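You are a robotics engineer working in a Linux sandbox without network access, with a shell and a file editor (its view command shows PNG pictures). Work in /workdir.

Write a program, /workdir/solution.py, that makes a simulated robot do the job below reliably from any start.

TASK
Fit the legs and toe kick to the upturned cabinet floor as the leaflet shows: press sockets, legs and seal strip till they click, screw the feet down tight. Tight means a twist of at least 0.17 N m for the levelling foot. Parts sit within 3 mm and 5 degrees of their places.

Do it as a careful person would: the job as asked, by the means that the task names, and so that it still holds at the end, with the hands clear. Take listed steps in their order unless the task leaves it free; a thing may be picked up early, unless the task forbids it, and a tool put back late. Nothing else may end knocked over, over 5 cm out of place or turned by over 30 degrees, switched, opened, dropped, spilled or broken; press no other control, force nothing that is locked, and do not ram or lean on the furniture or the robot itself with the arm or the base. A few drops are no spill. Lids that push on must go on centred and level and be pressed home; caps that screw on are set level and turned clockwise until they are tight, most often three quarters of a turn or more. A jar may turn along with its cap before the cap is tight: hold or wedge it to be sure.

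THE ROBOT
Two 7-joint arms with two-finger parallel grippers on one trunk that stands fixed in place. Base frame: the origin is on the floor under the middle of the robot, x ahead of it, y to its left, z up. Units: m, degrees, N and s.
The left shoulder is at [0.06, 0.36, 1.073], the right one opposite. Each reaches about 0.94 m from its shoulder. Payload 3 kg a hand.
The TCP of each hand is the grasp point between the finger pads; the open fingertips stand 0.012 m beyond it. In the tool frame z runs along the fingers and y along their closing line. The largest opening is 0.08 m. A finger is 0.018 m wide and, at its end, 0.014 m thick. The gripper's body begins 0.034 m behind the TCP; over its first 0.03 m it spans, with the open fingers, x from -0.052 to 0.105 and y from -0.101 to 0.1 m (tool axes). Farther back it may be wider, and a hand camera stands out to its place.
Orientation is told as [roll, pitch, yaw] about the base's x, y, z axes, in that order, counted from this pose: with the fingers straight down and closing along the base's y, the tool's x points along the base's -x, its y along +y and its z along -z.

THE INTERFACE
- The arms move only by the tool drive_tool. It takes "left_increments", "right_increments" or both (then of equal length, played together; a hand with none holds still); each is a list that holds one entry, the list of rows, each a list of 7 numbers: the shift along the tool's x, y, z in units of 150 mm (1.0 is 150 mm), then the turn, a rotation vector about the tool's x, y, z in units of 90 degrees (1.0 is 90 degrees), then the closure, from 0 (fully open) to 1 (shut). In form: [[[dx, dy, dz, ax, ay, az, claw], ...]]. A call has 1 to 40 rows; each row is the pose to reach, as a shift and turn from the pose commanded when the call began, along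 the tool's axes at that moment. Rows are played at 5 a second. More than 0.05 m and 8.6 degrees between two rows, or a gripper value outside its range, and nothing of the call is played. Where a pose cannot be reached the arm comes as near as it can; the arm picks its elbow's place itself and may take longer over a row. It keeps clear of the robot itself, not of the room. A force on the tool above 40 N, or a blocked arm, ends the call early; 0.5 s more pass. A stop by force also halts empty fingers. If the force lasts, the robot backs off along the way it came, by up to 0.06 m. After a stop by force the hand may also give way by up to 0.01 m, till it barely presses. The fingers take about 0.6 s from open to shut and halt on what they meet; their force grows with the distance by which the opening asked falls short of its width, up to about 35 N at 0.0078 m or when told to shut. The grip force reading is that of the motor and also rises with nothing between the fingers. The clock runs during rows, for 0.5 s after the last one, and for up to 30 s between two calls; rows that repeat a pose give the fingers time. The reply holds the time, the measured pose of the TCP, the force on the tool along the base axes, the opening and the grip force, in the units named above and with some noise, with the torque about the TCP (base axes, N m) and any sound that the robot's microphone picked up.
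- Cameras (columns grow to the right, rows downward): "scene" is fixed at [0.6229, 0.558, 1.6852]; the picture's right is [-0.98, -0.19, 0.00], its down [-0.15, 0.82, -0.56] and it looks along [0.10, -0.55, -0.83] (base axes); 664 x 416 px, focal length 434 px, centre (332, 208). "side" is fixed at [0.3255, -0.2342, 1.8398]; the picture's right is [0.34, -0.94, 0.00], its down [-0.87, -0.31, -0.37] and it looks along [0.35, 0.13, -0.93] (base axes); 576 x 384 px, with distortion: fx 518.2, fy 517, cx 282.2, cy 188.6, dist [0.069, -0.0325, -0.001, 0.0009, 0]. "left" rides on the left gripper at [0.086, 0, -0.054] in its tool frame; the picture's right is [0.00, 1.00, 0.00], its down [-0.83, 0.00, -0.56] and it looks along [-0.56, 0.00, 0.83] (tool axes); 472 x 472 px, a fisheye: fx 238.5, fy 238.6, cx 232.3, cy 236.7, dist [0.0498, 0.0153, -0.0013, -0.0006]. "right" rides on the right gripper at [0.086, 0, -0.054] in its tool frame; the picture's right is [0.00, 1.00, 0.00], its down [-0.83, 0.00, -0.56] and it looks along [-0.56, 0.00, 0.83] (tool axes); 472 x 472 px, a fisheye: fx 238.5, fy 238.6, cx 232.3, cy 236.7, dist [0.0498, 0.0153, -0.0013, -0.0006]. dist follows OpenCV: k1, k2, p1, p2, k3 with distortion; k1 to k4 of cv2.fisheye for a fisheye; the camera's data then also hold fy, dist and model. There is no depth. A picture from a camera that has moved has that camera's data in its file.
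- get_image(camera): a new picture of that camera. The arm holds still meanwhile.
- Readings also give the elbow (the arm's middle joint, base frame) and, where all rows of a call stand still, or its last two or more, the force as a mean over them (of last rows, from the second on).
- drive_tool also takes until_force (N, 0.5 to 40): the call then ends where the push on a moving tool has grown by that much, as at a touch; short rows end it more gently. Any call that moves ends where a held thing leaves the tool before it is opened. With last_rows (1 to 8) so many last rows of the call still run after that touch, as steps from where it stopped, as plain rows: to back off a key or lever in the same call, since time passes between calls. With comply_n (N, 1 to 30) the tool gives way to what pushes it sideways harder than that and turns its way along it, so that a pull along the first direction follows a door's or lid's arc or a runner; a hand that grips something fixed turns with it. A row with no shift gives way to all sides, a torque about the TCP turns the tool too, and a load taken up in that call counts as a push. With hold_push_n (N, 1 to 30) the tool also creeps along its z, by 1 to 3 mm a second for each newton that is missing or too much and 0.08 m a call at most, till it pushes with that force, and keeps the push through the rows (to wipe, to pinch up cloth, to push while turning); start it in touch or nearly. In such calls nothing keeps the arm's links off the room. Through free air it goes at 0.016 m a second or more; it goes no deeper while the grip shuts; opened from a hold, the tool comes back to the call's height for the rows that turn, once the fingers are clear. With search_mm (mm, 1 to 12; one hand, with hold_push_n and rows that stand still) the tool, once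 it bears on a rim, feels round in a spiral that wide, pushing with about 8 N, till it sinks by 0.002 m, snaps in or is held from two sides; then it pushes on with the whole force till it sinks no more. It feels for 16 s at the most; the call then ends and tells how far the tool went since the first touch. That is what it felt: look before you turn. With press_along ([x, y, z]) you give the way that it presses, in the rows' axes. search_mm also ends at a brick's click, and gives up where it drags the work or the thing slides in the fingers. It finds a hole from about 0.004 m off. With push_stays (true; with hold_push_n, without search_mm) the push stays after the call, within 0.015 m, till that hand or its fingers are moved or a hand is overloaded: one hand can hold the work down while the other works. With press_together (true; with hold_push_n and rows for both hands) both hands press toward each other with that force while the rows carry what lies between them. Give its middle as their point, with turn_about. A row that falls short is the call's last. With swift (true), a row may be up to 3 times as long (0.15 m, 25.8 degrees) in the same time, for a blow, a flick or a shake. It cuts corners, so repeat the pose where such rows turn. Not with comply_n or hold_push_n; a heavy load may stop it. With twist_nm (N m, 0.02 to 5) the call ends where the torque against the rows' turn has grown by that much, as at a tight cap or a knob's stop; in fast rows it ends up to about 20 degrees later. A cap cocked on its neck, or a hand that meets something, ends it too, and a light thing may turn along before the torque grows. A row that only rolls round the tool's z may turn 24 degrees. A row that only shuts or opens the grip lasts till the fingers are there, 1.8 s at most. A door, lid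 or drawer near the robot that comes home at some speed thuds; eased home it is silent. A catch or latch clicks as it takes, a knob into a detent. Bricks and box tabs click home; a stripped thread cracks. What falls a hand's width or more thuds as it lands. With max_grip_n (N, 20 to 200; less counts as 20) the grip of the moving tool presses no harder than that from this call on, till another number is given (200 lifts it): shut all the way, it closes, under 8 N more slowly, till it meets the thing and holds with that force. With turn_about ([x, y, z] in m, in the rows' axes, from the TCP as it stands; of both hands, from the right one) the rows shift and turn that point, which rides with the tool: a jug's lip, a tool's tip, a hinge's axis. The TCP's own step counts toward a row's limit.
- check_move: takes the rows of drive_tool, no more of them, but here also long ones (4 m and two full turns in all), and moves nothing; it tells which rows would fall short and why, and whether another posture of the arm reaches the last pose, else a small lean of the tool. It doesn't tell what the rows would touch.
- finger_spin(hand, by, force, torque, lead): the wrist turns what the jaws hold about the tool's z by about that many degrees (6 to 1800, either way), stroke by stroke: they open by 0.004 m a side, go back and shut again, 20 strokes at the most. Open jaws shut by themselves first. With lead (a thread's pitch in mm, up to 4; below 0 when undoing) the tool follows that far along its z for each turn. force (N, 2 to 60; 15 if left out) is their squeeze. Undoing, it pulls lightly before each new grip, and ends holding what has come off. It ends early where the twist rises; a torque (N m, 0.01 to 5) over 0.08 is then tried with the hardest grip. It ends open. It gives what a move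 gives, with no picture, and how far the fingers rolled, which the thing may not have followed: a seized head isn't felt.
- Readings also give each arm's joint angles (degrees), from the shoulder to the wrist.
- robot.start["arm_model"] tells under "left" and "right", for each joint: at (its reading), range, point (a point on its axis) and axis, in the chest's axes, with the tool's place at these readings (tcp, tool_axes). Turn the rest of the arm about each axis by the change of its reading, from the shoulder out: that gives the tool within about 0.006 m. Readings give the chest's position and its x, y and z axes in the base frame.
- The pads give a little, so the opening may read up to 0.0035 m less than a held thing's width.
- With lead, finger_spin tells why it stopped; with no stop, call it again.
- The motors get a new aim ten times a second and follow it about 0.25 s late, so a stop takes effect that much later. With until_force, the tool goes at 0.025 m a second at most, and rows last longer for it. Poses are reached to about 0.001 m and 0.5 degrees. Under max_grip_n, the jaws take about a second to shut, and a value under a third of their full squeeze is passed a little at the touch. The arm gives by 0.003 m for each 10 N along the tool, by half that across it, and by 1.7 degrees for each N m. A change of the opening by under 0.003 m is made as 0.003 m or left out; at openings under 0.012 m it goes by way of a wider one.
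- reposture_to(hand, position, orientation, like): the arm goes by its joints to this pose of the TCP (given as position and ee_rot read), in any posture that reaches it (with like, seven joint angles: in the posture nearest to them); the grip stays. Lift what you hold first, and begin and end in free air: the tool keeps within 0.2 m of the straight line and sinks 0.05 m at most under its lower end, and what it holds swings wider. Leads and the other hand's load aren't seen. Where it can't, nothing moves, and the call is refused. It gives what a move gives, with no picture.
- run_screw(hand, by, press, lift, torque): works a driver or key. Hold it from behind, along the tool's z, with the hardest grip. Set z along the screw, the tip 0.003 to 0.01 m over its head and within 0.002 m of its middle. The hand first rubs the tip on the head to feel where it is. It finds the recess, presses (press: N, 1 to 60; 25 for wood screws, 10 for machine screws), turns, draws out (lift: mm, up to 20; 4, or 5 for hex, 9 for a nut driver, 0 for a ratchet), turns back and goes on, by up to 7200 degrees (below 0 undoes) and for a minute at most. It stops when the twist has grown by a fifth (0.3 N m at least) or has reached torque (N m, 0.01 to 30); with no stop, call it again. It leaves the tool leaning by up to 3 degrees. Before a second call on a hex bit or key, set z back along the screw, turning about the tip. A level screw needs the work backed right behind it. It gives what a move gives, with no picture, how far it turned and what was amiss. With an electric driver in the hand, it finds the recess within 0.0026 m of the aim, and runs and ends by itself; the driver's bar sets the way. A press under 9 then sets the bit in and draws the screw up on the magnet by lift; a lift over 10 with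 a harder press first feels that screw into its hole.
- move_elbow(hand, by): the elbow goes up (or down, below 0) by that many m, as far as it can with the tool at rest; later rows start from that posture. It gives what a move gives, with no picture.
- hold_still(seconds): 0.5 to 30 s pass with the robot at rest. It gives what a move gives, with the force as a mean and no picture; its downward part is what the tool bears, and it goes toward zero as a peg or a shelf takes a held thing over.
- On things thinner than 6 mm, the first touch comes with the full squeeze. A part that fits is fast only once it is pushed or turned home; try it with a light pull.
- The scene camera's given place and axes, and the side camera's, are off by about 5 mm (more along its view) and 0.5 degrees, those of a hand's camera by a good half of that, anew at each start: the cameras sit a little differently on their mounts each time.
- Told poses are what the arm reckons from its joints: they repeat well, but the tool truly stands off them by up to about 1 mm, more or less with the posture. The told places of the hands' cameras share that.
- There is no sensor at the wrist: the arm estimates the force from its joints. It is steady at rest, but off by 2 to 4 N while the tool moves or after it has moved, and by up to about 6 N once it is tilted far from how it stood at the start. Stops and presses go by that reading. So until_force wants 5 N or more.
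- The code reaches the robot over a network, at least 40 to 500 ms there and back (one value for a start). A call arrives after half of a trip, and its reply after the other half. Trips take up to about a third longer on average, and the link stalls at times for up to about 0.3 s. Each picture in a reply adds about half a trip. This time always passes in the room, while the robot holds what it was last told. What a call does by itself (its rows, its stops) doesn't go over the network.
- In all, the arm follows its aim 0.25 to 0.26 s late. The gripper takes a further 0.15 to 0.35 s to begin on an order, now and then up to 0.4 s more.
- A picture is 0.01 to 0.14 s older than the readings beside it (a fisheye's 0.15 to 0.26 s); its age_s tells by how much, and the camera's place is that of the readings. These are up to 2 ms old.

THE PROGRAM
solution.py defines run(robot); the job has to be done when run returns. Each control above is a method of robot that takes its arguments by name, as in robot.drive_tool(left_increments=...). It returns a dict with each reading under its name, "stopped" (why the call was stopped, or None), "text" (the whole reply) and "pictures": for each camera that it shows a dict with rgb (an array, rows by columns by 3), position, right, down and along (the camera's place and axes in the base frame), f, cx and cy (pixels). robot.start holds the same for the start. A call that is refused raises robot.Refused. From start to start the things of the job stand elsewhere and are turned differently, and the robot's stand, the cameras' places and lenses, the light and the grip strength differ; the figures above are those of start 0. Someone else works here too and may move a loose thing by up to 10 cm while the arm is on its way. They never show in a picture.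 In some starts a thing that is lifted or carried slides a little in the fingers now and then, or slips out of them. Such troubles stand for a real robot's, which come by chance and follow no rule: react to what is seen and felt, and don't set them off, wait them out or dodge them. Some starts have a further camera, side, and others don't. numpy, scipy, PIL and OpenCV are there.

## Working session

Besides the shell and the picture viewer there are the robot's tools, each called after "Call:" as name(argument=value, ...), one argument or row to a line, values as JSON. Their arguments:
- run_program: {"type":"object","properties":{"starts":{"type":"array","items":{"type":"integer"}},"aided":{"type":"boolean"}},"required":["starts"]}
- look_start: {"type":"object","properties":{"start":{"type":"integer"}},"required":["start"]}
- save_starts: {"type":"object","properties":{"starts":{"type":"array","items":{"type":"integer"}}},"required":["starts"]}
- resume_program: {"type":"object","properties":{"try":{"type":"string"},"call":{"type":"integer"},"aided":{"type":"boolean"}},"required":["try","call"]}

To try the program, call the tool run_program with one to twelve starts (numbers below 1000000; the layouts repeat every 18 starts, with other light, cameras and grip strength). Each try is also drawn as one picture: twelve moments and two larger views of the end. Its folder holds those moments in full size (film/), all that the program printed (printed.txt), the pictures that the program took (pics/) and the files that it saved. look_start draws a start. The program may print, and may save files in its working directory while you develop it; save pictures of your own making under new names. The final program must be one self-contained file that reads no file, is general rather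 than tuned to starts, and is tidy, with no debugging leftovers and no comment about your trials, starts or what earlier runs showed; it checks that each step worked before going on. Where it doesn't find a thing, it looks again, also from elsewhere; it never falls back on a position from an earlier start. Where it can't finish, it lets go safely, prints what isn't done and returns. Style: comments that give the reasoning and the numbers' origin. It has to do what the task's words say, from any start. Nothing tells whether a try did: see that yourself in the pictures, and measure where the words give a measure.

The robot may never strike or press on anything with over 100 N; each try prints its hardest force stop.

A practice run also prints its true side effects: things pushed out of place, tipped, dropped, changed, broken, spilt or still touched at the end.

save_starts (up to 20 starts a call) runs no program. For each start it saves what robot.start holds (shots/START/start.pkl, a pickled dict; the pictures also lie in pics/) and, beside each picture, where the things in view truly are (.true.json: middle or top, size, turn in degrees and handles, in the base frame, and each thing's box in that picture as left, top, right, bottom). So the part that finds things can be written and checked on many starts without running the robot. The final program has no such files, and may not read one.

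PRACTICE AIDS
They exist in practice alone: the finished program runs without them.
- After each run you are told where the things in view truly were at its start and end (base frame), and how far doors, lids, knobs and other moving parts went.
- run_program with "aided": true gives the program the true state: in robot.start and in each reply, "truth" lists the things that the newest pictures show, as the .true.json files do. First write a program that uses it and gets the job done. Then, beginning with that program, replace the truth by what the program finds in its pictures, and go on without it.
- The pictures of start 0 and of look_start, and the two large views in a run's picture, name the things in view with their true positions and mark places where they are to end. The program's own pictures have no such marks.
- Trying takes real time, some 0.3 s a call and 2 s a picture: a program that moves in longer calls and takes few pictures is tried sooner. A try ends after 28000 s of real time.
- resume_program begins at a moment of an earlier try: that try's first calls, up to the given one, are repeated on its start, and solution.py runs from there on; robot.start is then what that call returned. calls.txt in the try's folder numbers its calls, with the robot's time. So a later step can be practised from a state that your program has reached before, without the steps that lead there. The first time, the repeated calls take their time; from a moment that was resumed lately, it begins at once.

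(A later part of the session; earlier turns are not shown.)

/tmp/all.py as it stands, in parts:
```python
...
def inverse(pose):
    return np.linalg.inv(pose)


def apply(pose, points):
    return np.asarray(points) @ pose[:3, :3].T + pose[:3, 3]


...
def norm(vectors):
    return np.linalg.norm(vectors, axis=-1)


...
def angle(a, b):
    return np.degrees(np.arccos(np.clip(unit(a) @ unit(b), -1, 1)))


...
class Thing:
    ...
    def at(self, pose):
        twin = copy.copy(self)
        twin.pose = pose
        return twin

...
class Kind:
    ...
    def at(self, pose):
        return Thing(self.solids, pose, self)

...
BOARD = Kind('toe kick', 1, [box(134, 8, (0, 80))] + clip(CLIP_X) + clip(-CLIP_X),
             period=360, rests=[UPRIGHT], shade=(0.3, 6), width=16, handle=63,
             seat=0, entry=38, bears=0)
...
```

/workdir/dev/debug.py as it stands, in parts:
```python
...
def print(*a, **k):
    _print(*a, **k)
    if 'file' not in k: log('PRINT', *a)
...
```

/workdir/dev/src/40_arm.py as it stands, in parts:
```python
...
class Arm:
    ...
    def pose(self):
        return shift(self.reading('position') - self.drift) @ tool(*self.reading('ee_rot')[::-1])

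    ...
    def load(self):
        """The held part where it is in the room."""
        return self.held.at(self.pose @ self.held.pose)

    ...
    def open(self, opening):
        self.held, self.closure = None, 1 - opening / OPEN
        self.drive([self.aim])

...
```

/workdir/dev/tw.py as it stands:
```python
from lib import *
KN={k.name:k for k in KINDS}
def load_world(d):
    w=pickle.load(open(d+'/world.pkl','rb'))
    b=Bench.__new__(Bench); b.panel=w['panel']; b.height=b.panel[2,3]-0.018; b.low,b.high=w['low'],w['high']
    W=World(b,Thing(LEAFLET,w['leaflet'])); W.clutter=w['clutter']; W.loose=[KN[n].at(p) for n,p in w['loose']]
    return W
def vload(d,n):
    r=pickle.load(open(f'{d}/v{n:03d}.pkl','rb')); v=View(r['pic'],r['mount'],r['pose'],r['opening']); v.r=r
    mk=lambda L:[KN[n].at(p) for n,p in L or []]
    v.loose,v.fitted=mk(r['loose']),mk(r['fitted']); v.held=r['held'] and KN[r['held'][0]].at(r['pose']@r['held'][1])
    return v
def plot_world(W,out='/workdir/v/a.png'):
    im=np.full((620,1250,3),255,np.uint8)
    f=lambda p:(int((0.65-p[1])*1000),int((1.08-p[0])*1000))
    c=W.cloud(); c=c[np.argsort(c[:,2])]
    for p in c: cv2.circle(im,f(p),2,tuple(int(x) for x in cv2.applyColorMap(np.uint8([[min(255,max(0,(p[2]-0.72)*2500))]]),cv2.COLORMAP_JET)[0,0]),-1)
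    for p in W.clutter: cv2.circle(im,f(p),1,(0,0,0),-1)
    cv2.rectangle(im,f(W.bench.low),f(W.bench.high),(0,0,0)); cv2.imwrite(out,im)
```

```bash
cd /workdir/dev; W=200 ./B 027_start5 0 900 | grep -v " hold \|HELD" | head -90
```

```text
[ 69 111.1] found leg@[836.38 82.45 737.3 ] 0.99 | leg@[773.85 207.18 737.3 ] 0.96 | leg@[616.63 60.98 737.3 ] 0.94 | leg@[581.41 202.3 737.3 ] 0.93 | socket@[740.59 100.98 741.1 ] 0.90 | socke
[ 69 111.1] < choose_grasp Grasp(right socket [740.59 100.98 741.1 ] [739.96 99.87 755.45] lean [17.4 -9.86] yaw 60.4 cost 52) 0.9s 
[ 84 169.2] < set_on [825. -39.37 763.91] lean [ 0.06 -20.29] yaw -0.0 0.3s z 764.9
[ 88 177.0] < choose_grasp Grasp(right socket [674.12 197.78 741.1 ] [673.45 197.07 755.02] lean [ 10.91 -10.3 ] yaw 46.6 cost 48) 0.4s 
[ 101 201.0] < set_on [ 823.07 -229.57 763.55] lean [12.63 -7.5 ] yaw 57.5 0.2s z 764.4
[ 105 208.5] < choose_grasp Grasp(left socket [688.56 300.31 741.1 ] [688.56 300.31 754.85] lean [0. 0.] yaw -68.4 cost 1) 0.3s 
[ 119 233.7] < set_on [693.23 -40.65 762.42] lean [0.22 0.13] yaw -74.4 0.2s z 763.8
[ 123 241.5] < choose_grasp Grasp(left socket [910.57 328.71 741.1 ] [909.07 327.58 755.99] lean [ 18.02 -23.98] yaw 36.9 cost 56) 0.1s 
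[ 134 258.5] > lay_down left 3
[ 134 258.5] < choose_grasp Grasp(right socket [ 742.34 -144.56 759.1 ] [ 742.34 -144.56 772.85] lean [0. 0.] yaw 90.0 cost 1) 0.3s 
[ 141 273.8] < choose_grasp Grasp(right socket [ 742.34 -144.56 759.1 ] [ 742.34 -144.56 772.85] lean [0. 0.] yaw 90.0 cost 1) 0.4s 
[ 154 297.3] PRINT Trouble: the socket slipped out of the right hand.
[ 166 315.3] found 
[ 180 343.2] found 
[ 190 362.1] found 
[ 200 379.6] found 
[ 211 399.6] found 
[ 221 416.9] found 
[ 221 416.9] PRINT Trouble: no socket is in sight and in reach.
[ 232 435.1] found 
[ 242 453.3] found 
[ 250 468.6] found 
[ 262 491.2] found 
[ 270 507.4] found 
[ 280 524.8] found 
[ 280 524.8] PRINT Trouble: no socket is in sight and in reach.
[ 291 543.1] found 
[ 301 561.4] found socket@[ 697.38 -229.28 759.1 ] 0.57
[ 301 561.4] < choose_grasp Grasp(right socket [ 697.38 -229.28 759.1 ] [ 697.38 -229.28 772.85] lean [0. 0.] yaw 58.8 cost 0) 0.3s 
[ 305 570.9] PRINT Trouble: the socket is not where it was.
[ 317 589.5] found 
[ 331 615.6] found 
[ 341 635.2] found 
[ 351 652.6] found 
[ 362 673.5] found 
[ 372 690.8] found 
[ 372 690.8] PRINT Trouble: no socket is in sight and in reach.
[ 383 709.3] found 
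[ 393 727.8] found socket@[ 689.11 -225.79 759.1 ] 0.56
[ 393 727.8] < choose_grasp Grasp(right socket [ 689.11 -225.79 759.1 ] [ 689.11 -225.79 772.85] lean [0. 0.] yaw 96.3 cost 2) 0.4s 
[ 400 744.8] PRINT Trouble: the socket is not where it was.
[ 413 765.1] found socket@[ 692.47 -230.44 759.1 ] 0.57
[ 413 765.1] < choose_grasp Grasp(right socket [ 692.47 -230.44 759.1 ] [ 692.47 -230.44 772.85] lean [0. 0.] yaw 15.2 cost 2) 0.5s 
[ 416 772.7] PRINT Trouble: the socket is not where it was.
[ 427 788.9] found 
[ 440 814.5] found 
[ 450 834.9] found 
[ 460 852.2] found 
[ 471 873.7] found 
[ 481 891.1] found 
[ 481 891.1] PRINT Trouble: no socket is in sight and in reach.
[ 492 909.8] found 
[ 502 928.0] found 
[ 510 943.0] found 
[ 522 965.7] found 
[ 530 980.9] found 
[ 540 998.5] found 
[ 540 998.5] PRINT Trouble: no socket is in sight and in reach.
[ 551 1016.8] found 
[ 562 1036.4] found 
[ 570 1052.0] found 
[ 584 1078.3] found socket@[ 689.32 -225.9 759.1 ] 0.57
[ 584 1078.3] < choose_grasp Grasp(right socket [ 689.32 -225.9 759.1 ] [ 689.32 -225.9 772.85] lean [0. 0.] yaw -14.0 cost 4) 0.7s 
[ 590 1095.2] PRINT Trouble: the socket is not where it was.
[ 601 1111.6] found 
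[ 614 1138.4] found socket@[ 691.85 -217.23 759.1 ] 0.58
[ 614 1138.4] < choose_grasp Grasp(right socket [ 691.85 -217.23 759.1 ] [ 691.85 -217.23 772.85] lean [0. 0.] yaw 164.4 cost 4) 0.8s 
[ 624 1159.9] PRINT Trouble: the socket is not where it was.
[ 639 1184.2] found 
[ 652 1210.1] found socket@[ 691.83 -217.02 759.1 ] 0.56
[ 652 1210.1] < choose_grasp Grasp(right socket [ 691.83 -217.02 759.1 ] [ 691.83 -217.02 772.85] lean [0. 0.] yaw 75.8 cost 3) 0.8s 
[ 658 1226.5] PRINT Trouble: the socket is not where it was.
[ 670 1246.7] found 
[ 683 1272.2] found 
[ 693 1291.3] found 
[ 703 1308.7] found 
[ 714 1330.1] found 
[ 724 1347.5] found 
[ 724 1347.5] PRINT Trouble: no socket is in sight and in reach.
[ 735 1365.7] found 
[ 745 1384.1] found socket@[ 691.29 -219.47 759.1 ] 0.57
[ 745 1384.1] < choose_grasp Grasp(right socket [ 691.29 -219.47 759.1 ] [ 691.29 -219.47 772.85] lean [0. 0.] yaw -45.2 cost 5) 1.2s 
[ 751 1399.4] PRINT Trouble: the socket is not where it was.
[ 763 1417.6] found 
[ 776 1443.2] found socket@[ 689.38 -225.8 759.1 ] 0.55
[ 776 1443.2] < choose_grasp Grasp(right socket [ 689.38 -225.8 759.1 ] [ 689.38 -225.8 772.85] lean [0. 0.] yaw 141.3 cost 10) 1.2s 
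[ 784 1464.7] PRINT Trouble: the socket is not where it was.
[ 798 1487.2] found 
[ 811 1514.3] found 
[ 821 1533.5] found 
```

```bash
cd /workdir/dev; W=200 ./B 027_start7 40 900 | grep -v " hold " | head -110
```

```text
[ 71 101.4] found socket@[608.77 92.7 740.4 ] 0.85 | leg@[726.76 321.47 736.6 ] 0.83 | socket@[650.23 318.34 740.4 ] 0.80 | socket@[861.55 373.91 740.4 ] 0.74 | leg@[559. 222.69 736.6 ] 0.74 |
[ 71 101.4] < choose_grasp Grasp(left socket [722.59 100.93 740.4 ] [722.36 101.16 754.14] lean [-3.48 -3.59] yaw -44.1 cost 19) 1.8s 
[ 79 142.3] look 20 left HELD l socket err(tool) [-0.3 -0.8 1.1] tilt 0 vs 0 yaw 2
[ 81 144.4] look 21 left HELD l socket err(tool) [-0.4 -0. 0.5] tilt 1 vs 0 yaw 0
[ 82 148.1] < set_on [772.18 10.17 762.75] lean [-3.84 -3.75] yaw -46.5 0.3s z 763.9
[ 86 155.1] < choose_grasp Grasp(right socket [608.08 92.81 740.4 ] [608.08 92.81 754.15] lean [0. 0.] yaw 85.1 cost 2) 0.8s 
[ 99 175.4] look 23 right HELD r socket err(tool) [ 1.2 -0.1 0.9] tilt 1 vs 0 yaw 0
[ 103 181.2] look 24 right HELD r socket err(tool) [-0.7 -0.6 1.2] tilt 1 vs 0 yaw -0
[ 104 184.6] < set_on [ 774.43 -180.41 762.8 ] lean [-0.02 0.32] yaw 0.4 0.2s z 763.9
[ 108 191.6] < choose_grasp Grasp(left socket [650.23 318.34 740.4 ] [650.23 318.34 754.15] lean [0. 0.] yaw -27.6 cost 1) 0.5s 
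[ 118 206.7] look 26 left HELD l socket err(tool) [-0.4 -0.8 0.5] tilt 1 vs 0 yaw -2
[ 121 210.9] look 27 left HELD l socket err(tool) [-0.5 0.3 0.5] tilt 0 vs 0 yaw -0
[ 122 214.5] < set_on [642.77 10.2 761.95] lean [-0.13 -0.02] yaw -87.9 0.2s z 763.2
[ 126 221.2] < choose_grasp Grasp(left socket [861.55 373.91 740.4 ] [861.09 373.45 754.09] lean [ 7.04 -7.1 ] yaw 44.7 cost 33) 0.2s 
[ 137 237.1] look 29 left HELD l socket err(tool) [-0. -0.2 0.9] tilt 0 vs 0 yaw -1
[ 142 244.8] look 30 left HELD l socket err(tool) [-0.6 0.2 0.7] tilt 0 vs 0 yaw 0
[ 144 255.8] < set_on [ 642.37 -178.81 762.37] lean [-9.8 -2.69] yaw -74.4 0.7s z 763.6
[ 149 264.0] < choose_grasp Grasp(right leg [559. 223.9 736.6] [538.06 225.54 740.35] lean [0. 0.] yaw -4.5 cost 22) 8.9s 
[ 161 293.6] > hand_over right [ 686.5 -162.06 855.45] lean [47.5 0. ] yaw 90.0 Grasp(left leg [ 686.5 -145.11 868.4 ] [ 686.5 -134.24 879.78] lean [-47.5 -0. ] yaw -90.0 cost 0)
[ 170 309.6] look 32 left HELD r leg err(tool) [1.4 0.2 1.4] tilt 42 vs 43 yaw 0
[ 180 324.2] look 33 left HELD l leg err(tool) [-0.1 -0.3 1.6] tilt 42 vs 43 yaw 0
[ 183 328.8] look 34 left HELD l leg err(tool) [ 0.1 -0.2 0. ] tilt 1 vs 0 yaw -0
[ 184 333.7] < set_on [772.6 10.96 800.04] lean [-2.52 -4.22] yaw -29.8 0.2s z 801.3
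[ 190 343.2] < choose_grasp Grasp(left leg [658.96 185.55 736.6 ] [638.84 191.58 740.35] lean [0. 0.] yaw -16.7 cost 11) 1.0s 
[ 198 355.2] > hand_over left [687.11 -6.8 856.2 ] lean [-45. 0.] yaw -90.0 Grasp(right leg [687.11 -24.3 868.4 ] [687.11 -35.44 879.54] lean [45. -0.] yaw 90.0 cost 0)
[ 207 368.3] look 36 right HELD l leg err(tool) [-0.2 0.3 1.1] tilt 45 vs 45 yaw -0
[ 217 383.9] look 37 right HELD r leg err(tool) [ 1. 0. -0.7] tilt 45 vs 46 yaw 0
[ 221 388.9] look 38 right HELD r leg err(tool) [ 0.9 -0.4 0.8] tilt 1 vs 0 yaw -0
[ 222 393.7] < set_on [ 773.51 -179.05 798.74] lean [ 0.16 -0.09] yaw 60.4 0.2s z 799.7
[ 226 400.7] < choose_grasp Grasp(left leg [755.75 204.46 736.6 ] [771.27 218.61 740.35] lean [0. 0.] yaw -137.6 cost 12) 0.7s 
[ 237 421.1] > hand_over left [686.93 -7.35 856.2 ] lean [-45. 0.] yaw -90.0 Grasp(right leg [686.93 -24.85 868.4 ] [686.93 -35.99 879.54] lean [45. 0.] yaw 90.0 cost 0)
[ 245 433.0] look 40 right HELD l leg err(tool) [-0. 0. 1.4] tilt 45 vs 45 yaw 0
[ 255 447.1] look 41 right HELD r leg err(tool) [ 0.9 -0.3 -0.2] tilt 45 vs 46 yaw 0
[ 258 451.0] look 42 right HELD r leg err(tool) [ 0.5 -0.7 -0.3] tilt 1 vs 0 yaw 1
[ 259 455.9] < set_on [642.9 9.91 799.1 ] lean [0.13 0.02] yaw 75.3 0.2s z 800.3
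[ 264 464.2] < choose_grasp Grasp(left leg [726.4 321.26 736.6 ] [723.98 300.4 740.35] lean [0. 0.] yaw 83.4 cost 18) 0.7s 
[ 274 482.9] > hand_over left [687.6 -7.09 856.2 ] lean [-45. 0.] yaw -90.0 Grasp(right leg [687.6 -24.59 868.4 ] [687.6 -35.73 879.54] lean [45. -0.] yaw 90.0 cost 0)
[ 285 501.4] look 44 right HELD l leg err(tool) [-1.4 -0.3 1.3] tilt 45 vs 45 yaw -1
[ 295 516.7] look 45 right HELD r leg err(tool) [ 1.8 -0.3 -0.1] tilt 45 vs 46 yaw 0
[ 299 521.8] look 46 right HELD r leg err(tool) [ 1.3 -0.3 0.1] tilt 1 vs 0 yaw -0
[ 300 526.6] < set_on [ 643.48 -179.5 798.91] lean [ 0.5 -0.2] yaw 60.4 0.2s z 799.6
[ 305 534.6] < choose_grasp Grasp(right toe kick [ 720.29 -403.34 760.4 ] [ 720.99 -428.14 787.15] lean [0. 0.] yaw -178.4 cost 11) 0.2s 
[ 314 548.4] look 48 right HELD r toe kick err(tool) [ 0.1 -0.4 0.1] tilt 0 vs 0 yaw -1
[ 318 556.0] look 49 right HELD r toe kick err(tool) [ 1. -0.4 -0.7] tilt 1 vs 0 yaw 0
[ 319 562.3] < set_on [604.94 -85.08 805.31] lean [-0.49 -0.84] yaw 90.2 1.2s z 805.0
[ 321 565.0] < choose_grasp Grasp(right foot [ 537.41 -309.77 736.4 ] [ 537.41 -309.77 750.15] lean [0. 0.] yaw 45.0 cost 18) 1.2s 
[ 329 577.7] look 51 right HELD r foot err(tool) [-0.7 0.1 0.7] tilt 0 vs 0 yaw 39
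[ 335 587.7] look 52 right HELD r foot err(tool) [-1.5 0.5 3.1] tilt 0 vs 0 yaw 39
[ 337 607.8] < set_on [771.17 9.19 838.74] lean [ 0.06 -0.14] yaw -149.6 0.7s z 850.4
[ 337 607.8] PRINT Trouble: the foot does not go on.
[ 342 612.7] look 53 right HELD r foot err(tool) [-1.5 0.3 2.4] tilt 2 vs 0 yaw 38
[ 344 614.1] look 54 right HELD r foot err(tool) [-1.9 0.4 2.1] tilt 2 vs 0 yaw 38
[ 346 627.6] < set_on [768.62 8.34 839.46] lean [-0.21 0.47] yaw -149.7 0.7s z 851.2
[ 346 627.6] PRINT Trouble: the foot does not go on.
[ 347 628.9] > lay_down right 0
[ 347 628.9] < choose_grasp Grasp(right foot [ 591.63 -375.04 736.4 ] [ 591.63 -375.04 750.15] lean [0. 0.] yaw 45.0 cost 17) 0.7s 
[ 352 638.9] PRINT Trouble: the right arm did not get there (stopped in row 5 (right hand): the force on the tool passed its limit at 76 N (the readings are from after the stop); the commanded pose i
[ 353 640.1] > lay_down right 0
[ 353 640.1] < choose_grasp Grasp(right foot [ 591.63 -375.04 736.4 ] [ 591.63 -375.04 750.15] lean [0. 0.] yaw 45.0 cost 17) 0.6s 
[ 354 642.1] PRINT Trouble: the right arm did not get there (stopped in row 4 (right hand): the force on the tool passed its limit at 44 N (the readings are from after the stop); the commanded pose i
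[ 355 643.3] > lay_down right 0
[ 355 643.3] < choose_grasp Grasp(right foot [ 591.63 -375.04 736.4 ] [ 591.63 -375.04 750.15] lean [0. 0.] yaw 45.0 cost 17) 0.5s 
[ 356 645.1] PRINT Trouble: the right arm did not get there (stopped in row 4 (right hand): the force on the tool passed its limit at 40 N (the readings are from after the stop); the commanded pose i
[ 357 646.4] > lay_down right 0
[ 357 646.4] < choose_grasp Grasp(right foot [ 591.63 -375.04 736.4 ] [ 591.63 -375.04 750.15] lean [0. 0.] yaw 45.0 cost 17) 0.5s 
[ 358 648.2] PRINT Trouble: the right arm did not get there (stopped in row 4 (right hand): the force on the tool passed its limit at 48 N (the readings are from after the stop); the commanded pose i
[ 359 649.4] > lay_down right 0
[ 359 649.4] < choose_grasp Grasp(right foot [ 591.63 -375.04 736.4 ] [ 591.63 -375.04 750.15] lean [0. 0.] yaw 45.0 cost 17) 0.5s 
[ 360 651.3] PRINT Trouble: the right arm did not get there (stopped in row 4 (right hand): the force on the tool passed its limit at 41 N (the readings are from after the stop); the commanded pose i
[ 361 652.5] > lay_down right 0
[ 361 652.5] < choose_grasp Grasp(right foot [ 591.63 -375.04 736.4 ] [ 591.63 -375.04 750.15] lean [0. 0.] yaw 45.0 cost 17) 0.5s 
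[ 362 654.6] PRINT Trouble: the right arm did not get there (stopped in row 5 (right hand): the force on the tool passed its limit at 57 N (the readings are from after the stop); the commanded pose i
[ 363 655.9] > lay_down right 0
[ 363 655.9] < choose_grasp Grasp(right foot [ 591.63 -375.04 736.4 ] [ 591.63 -375.04 750.15] lean [0. 0.] yaw 45.0 cost 17) 0.6s 
[ 364 657.9] PRINT Trouble: the right arm did not get there (stopped in row 4 (right hand): the force on the tool passed its limit at 44 N (the readings are from after the stop); the commanded pose i
[ 365 659.1] > lay_down right 0
[ 365 659.1] < choose_grasp Grasp(right foot [ 591.63 -375.04 736.4 ] [ 591.63 -375.04 750.15] lean [0. 0.] yaw 45.0 cost 17) 0.6s 
[ 366 661.1] PRINT Trouble: the right arm did not get there (stopped in row 4 (right hand): the force on the tool passed its limit at 40 N (the readings are from after the stop); the commanded pose i
[ 367 662.3] > lay_down right 0
[ 367 662.3] < choose_grasp Grasp(right foot [ 591.63 -375.04 736.4 ] [ 591.63 -375.04 750.15] lean [0. 0.] yaw 45.0 cost 17) 0.6s 
[ 368 664.2] PRINT Trouble: the right arm did not get there (stopped in row 4 (right hand): the force on the tool passed its limit at 40 N (the readings are from after the stop); the commanded pose i
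[ 369 665.5] > lay_down right 0
[ 369 665.5] < choose_grasp Grasp(right foot [ 591.63 -375.04 736.4 ] [ 591.63 -375.04 750.15] lean [0. 0.] yaw 45.0 cost 17) 0.5s 
[ 370 667.8] PRINT Trouble: the right arm did not get there (stopped in row 5 (right hand): the force on the tool passed its limit at 49 N (the readings are from after the stop); the commanded pose i
[ 371 669.0] > lay_down right 0
[ 371 669.0] < choose_grasp Grasp(right foot [ 591.63 -375.04 736.4 ] [ 591.63 -375.04 750.15] lean [0. 0.] yaw 45.0 cost 17) 0.6s 
[ 372 671.0] PRINT Trouble: the right arm did not get there (stopped in row 4 (right hand): the force on the tool passed its limit at 40 N (the readings are from after the stop); the commanded pose i
[ 373 672.2] > lay_down right 0
[ 373 672.2] < choose_grasp Grasp(right foot [ 591.63 -375.04 736.4 ] [ 591.63 -375.04 750.15] lean [0. 0.] yaw 45.0 cost 17) 0.6s 
[ 374 674.5] PRINT Trouble: the right arm did not get there (stopped in row 5 (right hand): the force on the tool passed its limit at 48 N (the readings are from after the stop); the commanded pose i
[ 375 675.7] > lay_down right 0
[ 375 675.7] < choose_grasp Grasp(right foot [ 591.63 -375.04 736.4 ] [ 591.63 -375.04 750.15] lean [0. 0.] yaw 45.0 cost 17) 0.5s 
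[ 376 677.9] PRINT Trouble: the right arm did not get there (stopped in row 5 (right hand): the force on the tool passed its limit at 50 N (the readings are from after the stop); the commanded pose i
[ 377 679.1] > lay_down right 0
[ 377 679.1] < choose_grasp Grasp(right foot [ 591.63 -375.04 736.4 ] [ 591.63 -375.04 750.15] lean [0. 0.] yaw 45.0 cost 17) 0.6s 
[ 378 681.4] PRINT Trouble: the right arm did not get there (stopped in row 5 (right hand): the force on the tool passed its limit at 52 N (the readings are from after the stop); the commanded pose i
[ 379 682.7] > lay_down right 0
[ 379 682.7] < choose_grasp Grasp(right foot [ 591.63 -375.04 736.4 ] [ 591.63 -375.04 750.15] lean [0. 0.] yaw 45.0 cost 17) 0.5s 
[ 384 693.7] < choose_grasp Grasp(right foot [ 591.63 -375.04 736.4 ] [ 591.63 -375.04 750.15] lean [0. 0.] yaw 45.0 cost 17) 1.2s 
[ 386 696.4] PRINT Trouble: the foot is not where it was.
[ 396 709.0] found foot@[ 587.34 -373.46 736.4 ] 0.60
[ 396 709.0] < choose_grasp Grasp(right foot [ 587.34 -373.46 736.4 ] [ 587.34 -373.46 750.15] lean [0. 0.] yaw 15.0 cost 17) 1.1s 
[ 399 715.1] PRINT Trouble: the foot is not where it was.
[ 402 719.8] PRINT Not done: foot, foot, foot, foot, seal strip.
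[ 402 719.8] END cpu 95.123528646
```

```bash
cd /workdir/dev; W=250 ./C 027_start7 328 352 | sed "s/'stops so far.*N'//"; W=250 ./C 027_start5 141 156| sed "s/'stops so far.*N'//"
```

```text
[ 328 577.7] . r 4 [ 536.5 -309.6 785.4] [-0.1, -0.2, 44.7] F [-0.3, -1.1, -1.2] T [0.11, 0.05, 0.02] o 0.0493 35.5 J [ 29 24 -19 139 24 19 -56] Ey -0.29 sw -8 
[ 329 577.7] look 51 right HELD r foot err(tool) [-0.7 0.1 0.7] tilt 0 vs 0 yaw 39
[ 329 577.7] hold 51 foot moved [ 0.4 -0.2 -0.3] 0.2 sup 0.90
[ 329 577.7] ADVANCE foot 0
[ 329 577.7] > install right 0 [772.11 10.59 837.85] lean [ 0.1 -0.21] yaw -149.6 105
[ 329 577.7] > set_on right 0 [772.11 10.59 837.85] lean [ 0.1 -0.21] yaw -149.6
[ 330 580.1] . r 6 [ 564.5 -271.4 875.1] [-0.1, 0.0, 64.7] F [0.3, -1.3, -0.1] T [0.18, 0.05, 0.03] o 0.0493 36.1 J [ 34 14 -23 135 10 32 -62] Ey -0.3 sw -5 
[ 331 582.0] . r 6 [ 621. -194.1 874.9] [-0.1, 0.1, 104.5] F [-1.0, -1.4, -0.1] T [0.16, -0.11, 0.1] o 0.0488 34.4 J [ 31 23 -15 120 9 38 -94] Ey -0.28 sw -6 
[ 332 583.8] . r 6 [ 677.8 -117.8 874.8] [-0.2, -0.3, 144.3] F [0.6, -0.4, 0.1] T [-0.08, 0.01, 0.08] o 0.0488 34.5 J [ 26 34 -5 101 4 46 -126] Ey -0.26 sw -3 
[ 333 585.7] . r 6 [734.4 -40. 875.9] [-0.1, 0.6, -176.1] F [-0.1, 0.8, 0.4] T [-0.04, -0.01, 0.16] o 0.0488 34.3 J [ 24 48 2 75 -2 56 -157] Ey -0.24 sw 2 
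[ 334 587.7] . r 6 [771.8 10.9 861.6] [0.1, 0.0, -149.6] F [-0.3, -0.7, -2.3] T [0.09, -0.09, 0.03] o 0.0488 34.7 J [ 25 69 7 40 -7 72 -181] Ey -0.21 sw 6 
[ 335 587.7] look 52 right HELD r foot err(tool) [-1.5 0.5 3.1] tilt 0 vs 0 yaw 39
[ 335 587.7] hold 52 foot moved [1. 0.2 0.9] 0.1 sup 0.81
[ 335 587.7] fit sight_seat [52] 9 step [-0.01 -1.09 -0.01 0. 0. -0.07] spread [0.25 0.19 0.32 0. 0. 0.09] seen 0.28 sup 0.86
[ 336 590.5] . r 13 {'until_force': 6} [771.8 9.8 851.5] [0.1, 0.0, -149.6] F [0.5, -0.8, 1.0] T [0.06, -0.01, 0.05] o 0.0488 34.6 J [ 25 69 7 40 -7 70 -181] Ey -0.22 sw 7 STOP  8 (right hand): touch
[ 337 607.8] . r 10 {'hold_push_n': 10, 'search_mm': 4} [772.4 8.9 850.4] [-0.1, 0.0, -150.2] F [4.1, 5.3, 6.5] T [0.17, -0.25, 0.18] o 0.0488 34.3 J [ 24 70 8 40 -8 71 -180] Ey -0.22 sw 7 {'the right tool went since the first touch': [0.0008, -0.000
[ 337 607.8] < set_on [771.17 9.19 838.74] lean [ 0.06 -0.14] yaw -149.6 0.7s z 850.4
[ 337 607.8] PRINT Trouble: the foot does not go on.
[ 337 607.8] > back_off
[ 338 609.1] . r 3 [771.6 6.7 894.9] [0.1, -0.6, -150.3] F [1.2, -0.4, -0.7] T [0.17, 0.1, 0.08] o 0.0488 34.2 J [ 24 66 8 39 -8 76 -180] Ey -0.22 sw 7 
[ 339 610.1] . r 2 [772.4 8.8 899.8] [0.1, -0.1, -150.3] F [0.4, -0.5, -0.8] T [0.08, -0.02, 0.01] o 0.0488 33.7 J [ 24 66 8 39 -8 75 -180] Ey -0.22 sw 7 
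[ 339 610.1] ADVANCE foot 0
[ 339 610.1] > install right 0 [771.17 9.19 838.75] lean [ 0.06 -0.14] yaw -149.7 105
[ 339 610.1] > set_on right 0 [771.17 9.19 838.75] lean [ 0.06 -0.14] yaw -149.7
[ 340 611.6] . r 4 [770.4 9.1 860.7] [0.3, 0.1, -149.7] F [-1.6, 0.4, -4.1] T [-0.04, -0.16, 0.07] o 0.0488 34.2 J [ 24 67 8 43 -8 70 -180] Ey -0.22 sw 8 
[ 341 612.7] . r 2 [772. 9.3 864.8] [-0.4, 0.2, -149.7] F [-0.6, 0.1, 0.1] T [-0.04, 0.02, 0.06] o 0.0488 34.0 J [ 24 68 9 42 -8 71 -181] Ey -0.22 sw 8 
[ 342 612.7] look 53 right HELD r foot err(tool) [-1.5 0.3 2.4] tilt 2 vs 0 yaw 38
[ 342 612.7] hold 53 foot moved [0.3 0. 0.5] 0.4 sup 0.66
[ 342 612.7] fit sight_seat [53] 9 step [-2.23 -0.88 0.13 0. 0. -0.27] spread [0.3 0.16 0.42 0. 0. 0.11] seen 0.29 sup 0.62
[ 343 614.1] . r 2 [768.1 8.6 862.9] [0.1, -0.3, -149.7] F [0.5, -0.1, -0.3] T [0.11, 0.05, -0.01] o 0.0488 34.2 J [ 24 66 8 44 -8 70 -180] Ey -0.22 sw 8 
[ 344 614.1] look 54 right HELD r foot err(tool) [-1.9 0.4 2.1] tilt 2 vs 0 yaw 38
[ 344 614.1] hold 54 foot moved [-0. 0. 0.2] 0.3 sup 0.64
[ 344 614.1] fit sight_seat [54] 9 step [-0.28 0.07 0.05 0. 0. 0.01] spread [0.25 0.16 0.38 0. 0. 0.08] seen 0.30 sup 0.64
[ 345 616.2] . r 13 {'until_force': 6} [768.8 9. 859.8] [0.1, -0.2, -149.7] F [0.1, -0.7, -0.5] T [0.13, 0.01, -0.02] o 0.0488 34.1 J [ 24 67 8 44 -8 70 -180] Ey -0.22 sw 8 STOP  4 (right hand): touch
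[ 346 627.6] . r 10 {'hold_push_n': 10, 'search_mm': 4} [774.4 9.5 851.2] [-0.7, -0.7, -148.3] F [-1.4, -3.5, 0.6] T [0.24, 0.09, 0.08] o 0.0485 34.8 J [ 25 76 9 29 -8 77 -183] Ey -0.21 sw 9 {'the right tool went since the first touch': [0.007, 0.002
[ 346 627.6] < set_on [768.62 8.34 839.46] lean [-0.21 0.47] yaw -149.7 0.7s z 851.2
[ 346 627.6] PRINT Trouble: the foot does not go on.
[ 346 627.6] > back_off
[ 347 628.9] . r 3 [773.8 9.7 901.4] [-0.6, -0.7, -148.2] F [-1.3, -0.6, -1.1] T [0.15, -0.09, 0.09] o 0.0485 33.4 J [ 25 73 9 26 -8 82 -183] Ey -0.21 sw 9 {'heard': 'pop, pop'} 
[ 347 628.9] ADVANCE foot 0
[ 347 628.9] > lay_down right 0
[ 347 628.9] > choose_grasp list function 0 100
[ 347 628.9] < choose_grasp Grasp(right foot [ 591.63 -375.04 736.4 ] [ 591.63 -375.04 750.15] lean [0. 0.] yaw 45.0 cost 17) 0.7s 
[ 348 631.9] . r 6 [734.6 -68.9 892.2] [-0.4, -0.6, 178.3] F [-0.1, -1.4, -1.3] T [0.2, 0.06, -0.11] o 0.0485 34.0 J [ 18 45 6 78 -5 58 -153] Ey -0.26 sw 5 
[ 349 633.7] . r 6 [ 692.1 -159.7 881.2] [0.4, -0.5, 138.4] F [-1.5, -0.3, -2.0] T [0.1, 0.16, 0.14] o 0.0485 33.3 J [ 20 33 -2 100 2 47 -122] Ey -0.28 sw -1 
[ 350 635.5] . r 6 [ 650. -251.7 870.4] [0.3, -0.2, 98.2] F [-0.4, -0.1, -0.1] T [0.02, 0.14, 0.1] o 0.0485 34.0 J [ 20 25 -10 116 7 39 -93] Ey -0.3 sw -4 
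[ 351 637.4] . r 6 [ 606.3 -342.8 860.3] [-0.2, -0.6, 58.4] F [0.7, -2.1, -0.3] T [0.21, 0.07, 0.06] o 0.0485 33.5 J [ 23 20 -20 128 13 33 -66] Ey -0.32 sw -7 
[ 352 638.9] . r 5 [ 592.5 -374. 822.3] [-0.2, -0.5, 45.3] F [0.9, 0.0, -1.4] T [0.09, 0.16, 0.01] o 0.049 35.6 J [ 20 24 -20 130 18 28 -60] Ey -0.32 sw -8 {} STOP  5 (right hand): the force on the tool passed 
[ 352 638.9] PRINT Trouble: the right arm did not get there ( 5 (right hand): the force on the tool passed its limit at 76 N (the readings are from after the stop); the commanded pose is now the measured one).
[ 352 638.9] > back_off
[ 141 273.8] . l 5 [ 719. -122.5 825.1] [0.3, -30.0, -45.1] F [0.0, 3.9, 0.7] T [-0.1, 0.13, -0.02] o 0.0529 0.0 J [ 24 58 15 78 -17 16 -1] Ey 0.22 sw 13 
[ 141 273.8] ADVANCE socket 3
[ 141 273.8] > choose_grasp list function 3
[ 141 273.8] < choose_grasp Grasp(right socket [ 742.34 -144.56 759.1 ] [ 742.34 -144.56 772.85] lean [0. 0.] yaw 90.0 cost 1) 0.4s 
[ 141 273.8] > take Grasp(right socket [ 742.34 -144.56 759.1 ] [ 742.34 -144.56 772.85] lean [0. 0.] yaw 90.0 cost 1)
[ 142 276.4] . l 6 [678.8 105.9 888.4] [-5.3, -19.6, -29.0] F [-1.0, 1.7, 0.7] T [0.05, 0.03, -0.02] o 0.0529 0.1 J [ -1 31 23 114 -7 19 -6] Ey 0.33 sw 12 
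[ 143 278.4] . l 6 [639.1 331.3 954.8] [-5.2, -8.6, -14.3] F [1.4, -0.3, 1.7] T [0.18, 0.21, 0.08] o 0.0529 0.1 J [-20 12 22 125 4 37 -17] Ey 0.38 sw 4 
[ 144 280.8] . l 8 [ 600.1 558.8 1019.4] [-0.1, 0.0, -0.1] F [-0.4, 1.3, 2.4] T [-0.03, -0.02, -0.01] o 0.0529 0.0 J [-30 8 10 117 -2 56 -19] Ey 0.41 sw 1 
[ 145 282.8] . r 6 [ 684.8 -307.3 945.5] [0.3, 0.1, 38.6] F [0.5, -0.2, 1.5] T [0.04, -0.11, 0.02] o 0.0533 0.0 J [ -6 22 11 108 -5 50 -30] Ey -0.36 sw 4 
[ 146 284.8] . r 6 [ 726.9 -184.9 861.3] [0.3, 0.1, 77.5] F [0.7, -0.1, 1.5] T [0.03, -0.01, 0.03] o 0.0533 0.0 J [ 0 40 17 93 -14 49 -54] Ey -0.33 sw 11 
[ 147 286.4] . r 4 [ 742.2 -144.4 832.9] [-0.3, 0.0, 89.8] F [-0.3, 1.0, -0.8] T [-0.1, -0.11, 0.06] o 0.0533 0.0 J [ 3 48 18 85 -18 50 -62] Ey -0.32 sw 13 
[ 148 286.4] look 30 right 
[ 149 288.2] . r 2 [ 742.9 -145.1 817.5] [0.4, -0.1, 89.3] F [-0.7, 0.0, 1.4] T [0.0, -0.22, 0.1] o 0.0533 0.1 J [ 3 50 18 84 -18 49 -62] Ey -0.32 sw 14 
[ 150 290.8] . r 9 {'until_force': 7} [ 743.3 -144.9 772.9] [0.4, -0.1, 89.3] F [1.4, 0.4, -0.2] T [0.13, -0.05, 0.16] o 0.0533 0.0 J [ 4 55 17 82 -19 46 -62] Ey -0.31 sw 14 
[ 151 292.9] . r 2 {'max_grip_n': 200} [ 743.3 -144.9 773.2] [-0.2, 0.0, 89.3] F [0.8, 0.3, 0.7] T [0.1, -0.1, 0.13] o 0.0407 40.2 J [ 4 54 17 83 -19 46 -62] Ey -0.31 sw 13 
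[ 152 294.5] . r 4 [ 742.9 -144.7 807.8] [-0.2, 0.0, 89.3] F [0.9, 0.5, 0.3] T [-0.02, -0.02, -0.01] o 0.0407 40.4 J [ 4 51 18 84 -18 48 -62] Ey -0.32 sw 13 
[ 153 294.5] look 31 right HELD r socket err(tool) [ 0.3 -0.1 1.1] tilt 0 vs 0 yaw -0
[ 153 294.5] hold 31 socket moved [-0.1 0.2 0. ] 0.0 sup 0.98
[ 153 294.5] ADVANCE socket 3
[ 153 294.5] > install right 3 [ 694.4 -231.07 762.88] lean [0.04 0.02] yaw 60.2 0
[ 153 294.5] > set_on right 3 [ 694.4 -231.07 762.88] lean [0.04 0.02] yaw 60.2
[ 154 297.3] . r 8 [ 694.1 -231.7 784.5] [-0.1, -0.2, 60.3] F [1.3, -0.6, 1.6] T [0.1, -0.11, 0.03] o 0.0 25.0 J [ 0 42 12 104 -13 36 -41] Ey -0.34 sw 8 STOP  8 (right hand): the held thing left the tool; the commanded pose is now the measured one
[ 154 297.3] PRINT Trouble: the socket slipped out of the right hand.
[ 154 297.3] > back_off
[ 155 298.7] . r 1 [ 694.1 -231.6 784.6] [-0.1, -0.2, 60.3] F [1.3, -0.5, 1.6] T [0.08, -0.1, 0.03] o 0.0351 0.0 J [ 0 42 12 104 -13 36 -41] Ey -0.34 sw 8 
[ 156 300.1] . r 3 [ 694. -232. 834.1] [-0.1, -0.2, 60.3] F [-0.5, 1.0, 0.4] T [-0.07, -0.14, 0.07] o 0.0351 0.1 J [ -1 36 13 105 -12 40 -42] Ey -0.34 sw 8 
[ 156 300.1] ADVANCE socket 3
[ 156 300.1] > survey right [ 737.85 -135.71 739.1 ] lean [0. 0.] yaw -179.8 tuple
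```

```bash
cd /workdir/dev; W=200 ./B 027_start6 0 900 | grep -A60 -m1 "Grasp(right seal" | head -40; cat t11.py
```

```text
[ 668 1368.4] < choose_grasp Grasp(right seal strip [ 663.93 -471.75 731.4 ] [ 703.92 -472.28 734.9 ] lean [0. 0.] yaw -0.8 cost 11) 0.3s 
[ 672 1375.0] PRINT Trouble: the seal strip is not where it was.
[ 681 1387.4] found seal strip@[ 663.99 -472.73 731.4 ] 0.80
[ 681 1387.4] < choose_grasp Grasp(right seal strip [ 663.99 -472.73 731.4 ] [ 624. -472.04 734.9 ] lean [0. 0.] yaw 179.0 cost 22) 0.0s 
[ 685 1399.2] PRINT Trouble: the seal strip is not where it was.
[ 698 1419.3] found seal strip@[ 663.85 -472.65 731.4 ] 0.84
[ 698 1419.3] < choose_grasp Grasp(right seal strip [ 663.85 -472.65 731.4 ] [ 703.84 -473.52 734.9 ] lean [0. 0.] yaw -1.2 cost 31) 0.1s 
[ 701 1429.3] PRINT Trouble: the seal strip is not where it was.
[ 710 1441.4] found seal strip@[ 664.99 -472.67 731.4 ] 0.76
[ 710 1441.4] < choose_grasp Grasp(right seal strip [ 664.99 -472.67 731.4 ] [ 624.99 -472.21 734.9 ] lean [0. 0.] yaw 179.3 cost 41) 0.1s 
[ 714 1452.5] PRINT Trouble: the seal strip is not where it was.
[ 727 1472.4] found seal strip@[ 665.42 -471.44 731.4 ] 0.81
[ 727 1472.4] < choose_grasp Grasp(right seal strip [ 665.42 -471.44 731.4 ] [ 705.41 -472.17 734.9 ] lean [0. 0.] yaw -1.0 cost 50) 0.1s 
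[ 730 1481.5] PRINT Trouble: the seal strip is not where it was.
[ 739 1493.7] found seal strip@[ 664.89 -471.43 731.4 ] 0.74
[ 739 1493.7] < choose_grasp Grasp(right seal strip [ 664.89 -471.43 731.4 ] [ 624.89 -470.82 734.9 ] lean [0. 0.] yaw 179.1 cost 61) 0.1s 
[ 744 1506.0] PRINT Trouble: the seal strip is not where it was.
[ 757 1526.3] found seal strip@[ 665.08 -472.59 731.4 ] 0.84
[ 757 1526.3] < choose_grasp Grasp(right seal strip [ 665.08 -472.59 731.4 ] [ 705.08 -473.13 734.9 ] lean [0. 0.] yaw -0.8 cost 70) 0.1s 
[ 760 1535.3] PRINT Trouble: the seal strip is not where it was.
[ 769 1547.8] found seal strip@[ 663.63 -473.01 731.4 ] 0.79
[ 769 1547.8] < choose_grasp Grasp(right seal strip [ 663.63 -473.01 731.4 ] [ 623.64 -472.41 734.9 ] lean [0. 0.] yaw 179.1 cost 79) 0.2s 
[ 774 1560.4] PRINT Trouble: the seal strip is not where it was.
[ 787 1580.6] found seal strip@[ 664.84 -472.58 731.4 ] 0.76
[ 787 1580.6] < choose_grasp Grasp(right seal strip [ 664.84 -472.58 731.4 ] [ 705.81 -472.96 736.82] lean [ 0.14 15. ] yaw -0.5 cost 84) 0.2s 
[ 790 1590.8] PRINT Trouble: the seal strip is not where it was.
[ 799 1603.2] found seal strip@[ 664.59 -472.32 731.4 ] 0.76
[ 799 1603.2] < choose_grasp Grasp(right seal strip [ 664.59 -472.32 731.4 ] [ 703.94 -472.71 736.28] lean [ -0.1 -10. ] yaw -0.6 cost 89) 0.2s 
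[ 802 1613.2] PRINT Trouble: the seal strip is not where it was.
[ 811 1625.6] found seal strip@[ 663.32 -472.61 731.4 ] 0.72
[ 811 1625.6] < choose_grasp Grasp(right seal strip [ 663.32 -472.61 731.4 ] [ 622.36 -471.95 736.82] lean [ -0.24 -15. ] yaw 179.1 cost 95) 0.2s 
[ 815 1637.3] PRINT Trouble: the seal strip is not where it was.
[ 829 1658.9] found seal strip@[ 663.31 -473. 731.4 ] 0.75
[ 829 1658.9] < choose_grasp Grasp(right seal strip [ 663.31 -473. 731.4 ] [ 623.97 -472.35 736.28] lean [ 0.16 10. ] yaw 179.1 cost 99) 0.2s 
[ 834 1672.1] PRINT Trouble: the seal strip is not where it was.
[ 848 1693.5] found seal strip@[ 664.72 -471.99 731.4 ] 0.80
[ 848 1693.5] < choose_grasp Grasp(right seal strip [ 664.72 -471.99 731.4 ] [ 705.99 -472.8 737.25] lean [ 0.4 20. ] yaw -1.1 cost 103) 0.2s 
[ 851 1704.2] PRINT Trouble: the seal strip is not where it was.
[ 860 1716.7] found seal strip@[ 663.56 -473.11 731.4 ] 0.72
[ 860 1716.7] < choose_grasp Grasp(right seal strip [ 663.56 -473.11 731.4 ] [ 702.9 -473.77 736.28] lean [ -0.17 -10. ] yaw -1.0 cost 108) 0.2s 
from tw import *
d=glob.glob('../runs/'+sys.argv[1]+'*')[0]; ims=[]
crop=int(os.environ.get('CROP',400)); sc=float(os.environ.get('SC',2))
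for n in map(int,sys.argv[3:]):
    v=vload(d,n); th=([v.held] if v.held else []) if os.environ.get('HELD','1')=='1' else []
    if os.environ.get('ALL'): th+=v.loose+v.fitted
    ims.append(label(draw(v,th,sc,crop=crop if not os.environ.get('ALL') else None,gamma=float(os.environ.get('G',0.5))),str(n)))
montage(ims,int(sys.argv[2]))
```

```bash
cd /workdir/dev; cat > t23.py <<'E'
from tw import *
# true place of the held part in the tool frame, look by look
for d in sorted(glob.glob('../runs/'+sys.argv[1]+'*')):
    print(d); last=None
    for f in sorted(glob.glob(d+'/v*.pkl')):
        r=pickle.load(open(f,'rb'))
        if not r['held'] or not r['truth']: last=None; continue
        k=KN[r['held'][0]]; L=k.at(r['pose']@r['held'][1])
        c=[t for t in r['truth'] if t['name'].split()[-1] in k.name+' board' and norm(np.array(t['centre'])-L.centre)<0.04 and ('board' not in t['name'] or k is BOARD)]
        if not c: continue
        t=min(c,key=lambda t:norm(np.array(t['centre'])-L.centre))
        true=apply(inverse(r['pose']),np.array(t['centre']))*1000; bel=apply(inverse(r['pose']),L.centre)*1000
        e=true-bel
        flag=last is not None and norm(true-last)>1.8 or norm(e)>2.3
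        if flag or len(sys.argv)>2: print(' ',f[-7:-4],r['call'],r['name'][0],k.name,'true',true.round(1),'err',e.round(1),'chg',None if last is None else (true-last).round(1),'open',r['opening'],'tilt',t['tilt'],round(angle(L.pose[:3,2],Z)), 'str %.3f'%0)
        last=true
print(t)
E
python3 t23.py 027; python3 t23.py 026 | head -30
```

```text
../runs/027_start0
../runs/027_start2
../runs/027_start3
  029 128 l socket true [-2.4  0.1 14.6] err [-2.4  0.1  0.8] chg None open 0.0392 tilt 0 0 str 0.000
  065 565 r foot true [-0.5  0.1 14.1] err [-4.   0.1  1. ] chg None open 0.0492 tilt 0 0 str 0.000
  066 570 r foot true [ 0.2  0.7 14.1] err [-3.2  0.6  1.3] chg [ 0.7  0.7 -0.1] open 0.0492 tilt 0 0 str 0.000
../runs/027_start5
  020 80 r socket true [ 8.9  0.1 13.7] err [ 5.2  0.1 -0.2] chg None open 0.0391 tilt 0 0 str 0.000
  021 83 r socket true [ 8.  -1.1 14.2] err [ 3.1 -1.   0.2] chg [-0.8 -1.2  0.5] open 0.0391 tilt 0 0 str 0.000
../runs/027_start6
  021 80 l socket true [ 1.2 -0.5 16.4] err [-0.3 -0.5  2.6] chg [ 0.1 -0.2  1.9] open 0.0402 tilt 0 0 str 0.000
  032 141 r socket true [ 1.8  0.1 15.7] err [ 1.6 -0.1  2. ] chg [1.1 1.  1.5] open 0.0406 tilt 0 0 str 0.000
  044 219 r leg true [ 3.7 -0.2 15.2] err [ 4.2 -0.4 -4.4] chg [ 0.1  0.3 -0. ] open 0.032 tilt 1 0 str 0.000
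  058 339 r toe kick true [ -3.3 -25.8  27.5] err [-3.3 -0.9  0.8] chg None open 0.016 tilt 0 0 str 0.000
  059 343 r toe kick true [ -3.2 -26.   27. ] err [ 0.7 -1.5  1.9] chg [ 0.1 -0.2 -0.5] open 0.016 tilt 2 0 str 0.000
  071 608 r foot true [ 0.5  0.5 14.7] err [-1.2  0.5  2. ] chg [-0.5  0.8  0.8] open 0.0491 tilt 0 0 str 0.000
../runs/027_start7
  052 335 r foot true [-1.1  0.3 16.6] err [-1.5  0.5  3.1] chg [-0.4  0.2  2.2] open 0.0488 tilt 0 0 str 0.000
  053 342 r foot true [-0.2  0.4 16.8] err [-1.5  0.3  2.4] chg [0.9 0.  0.2] open 0.0488 tilt 2 0 str 0.000
  054 344 r foot true [-0.3  0.4 16.9] err [-1.9  0.4  2.1] chg [-0.1  0.1  0.1] open 0.0488 tilt 2 0 str 0.000
{'name': 'levelling foot', 'centre': [0.768, 0.008, 0.846], 'size': [0.051, 0.051, 0.032], 'yaw': -157.0, 'tilt': 2, 'foot_top_z': [0.829, 0.863]}
../runs/026_start0
  045 223 r leg true [ 2.8  0.4 15.7] err [ 3.3  0.6 -3.9] chg [0.1 0.1 0.1] open 0.032 tilt 1 0 str 0.000
  055 302 l leg true [ 0.9 -0.1 15.9] err [ 4.7 -1.1 -8.2] chg [-0.3 -0.2  0.3] open 0.032 tilt 4 0 str 0.000
  056 304 l leg true [ 0.1  0.1 16. ] err [  3.6  -0.7 -17.2] chg [-0.8  0.3  0.1] open 0.032 tilt 15 0 str 0.000
  057 315 l leg true [ 3.1 -0.4 14.6] err [  6.5  -1.1 -18.7] chg [ 3.  -0.5 -1.4] open 0.032 tilt 23 0 str 0.000
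  058 317 l leg true [ 4.1 -0.3 14.8] err [  2.5  -0.3 -11.4] chg [0.9 0.1 0.2] open 0.032 tilt 12 0 str 0.000
  062 341 l leg true [ 0.6 -0.4 16.8] err [ 4.  -0.9 -7.9] chg [-0.1  0.1 -0.3] open 0.032 tilt 4 0 str 0.000
  072 422 r foot true [-1.   1.2 15.6] err [-1.   1.2  1.9] chg None open 0.0491 tilt 0 0 str 0.000
  073 428 r foot true [-1.9 -0.2 15.7] err [-2.  -0.2  2.2] chg [-0.8 -1.4  0.1] open 0.0491 tilt 0 0 str 0.000
../runs/026_start1
  056 249 r leg true [ 3.   0.5 14.2] err [ 4.1  0.7 -5.1] chg [ 0.6  0.4 -0.1] open 0.0319 tilt 1 0 str 0.000
  062 297 r leg true [ 0.2  0.2 14.6] err [  1.3   0.5 -11.7] chg [ 0.4  0.4 -0.2] open 0.0319 tilt 13 0 str 0.000
  063 300 r leg true [ 0.6 -0.4 14.4] err [  1.2   0.1 -14.2] chg [ 0.4 -0.7 -0.3] open 0.0319 tilt 16 0 str 0.000
  064 309 r leg true [ 0.8 -0.1 14.8] err [  1.5   0.4 -13.9] chg [0.2 0.4 0.5] open 0.0319 tilt 17 0 str 0.000
  068 334 r leg true [ 0.7 -0.1 15.4] err [ 2.6  0.2 -1.7] chg [ 1.  -0.1 -0.6] open 0.0319 tilt 2 0 str 0.000
  072 374 r leg true [ 0.4  0.1 14.5] err [ 2.2  0.2 -1.8] chg [ 0.3  0.4 -1. ] open 0.0319 tilt 0 0 str 0.000
{'name': 'floor seal strip', 'centre': [0.604, -0.086, 0.84], 'size': [0.268, 0.021, 0.021], 'yaw': 90.0, 'tilt': 1, 'foot_top_z': [0.828, 0.852]}
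```

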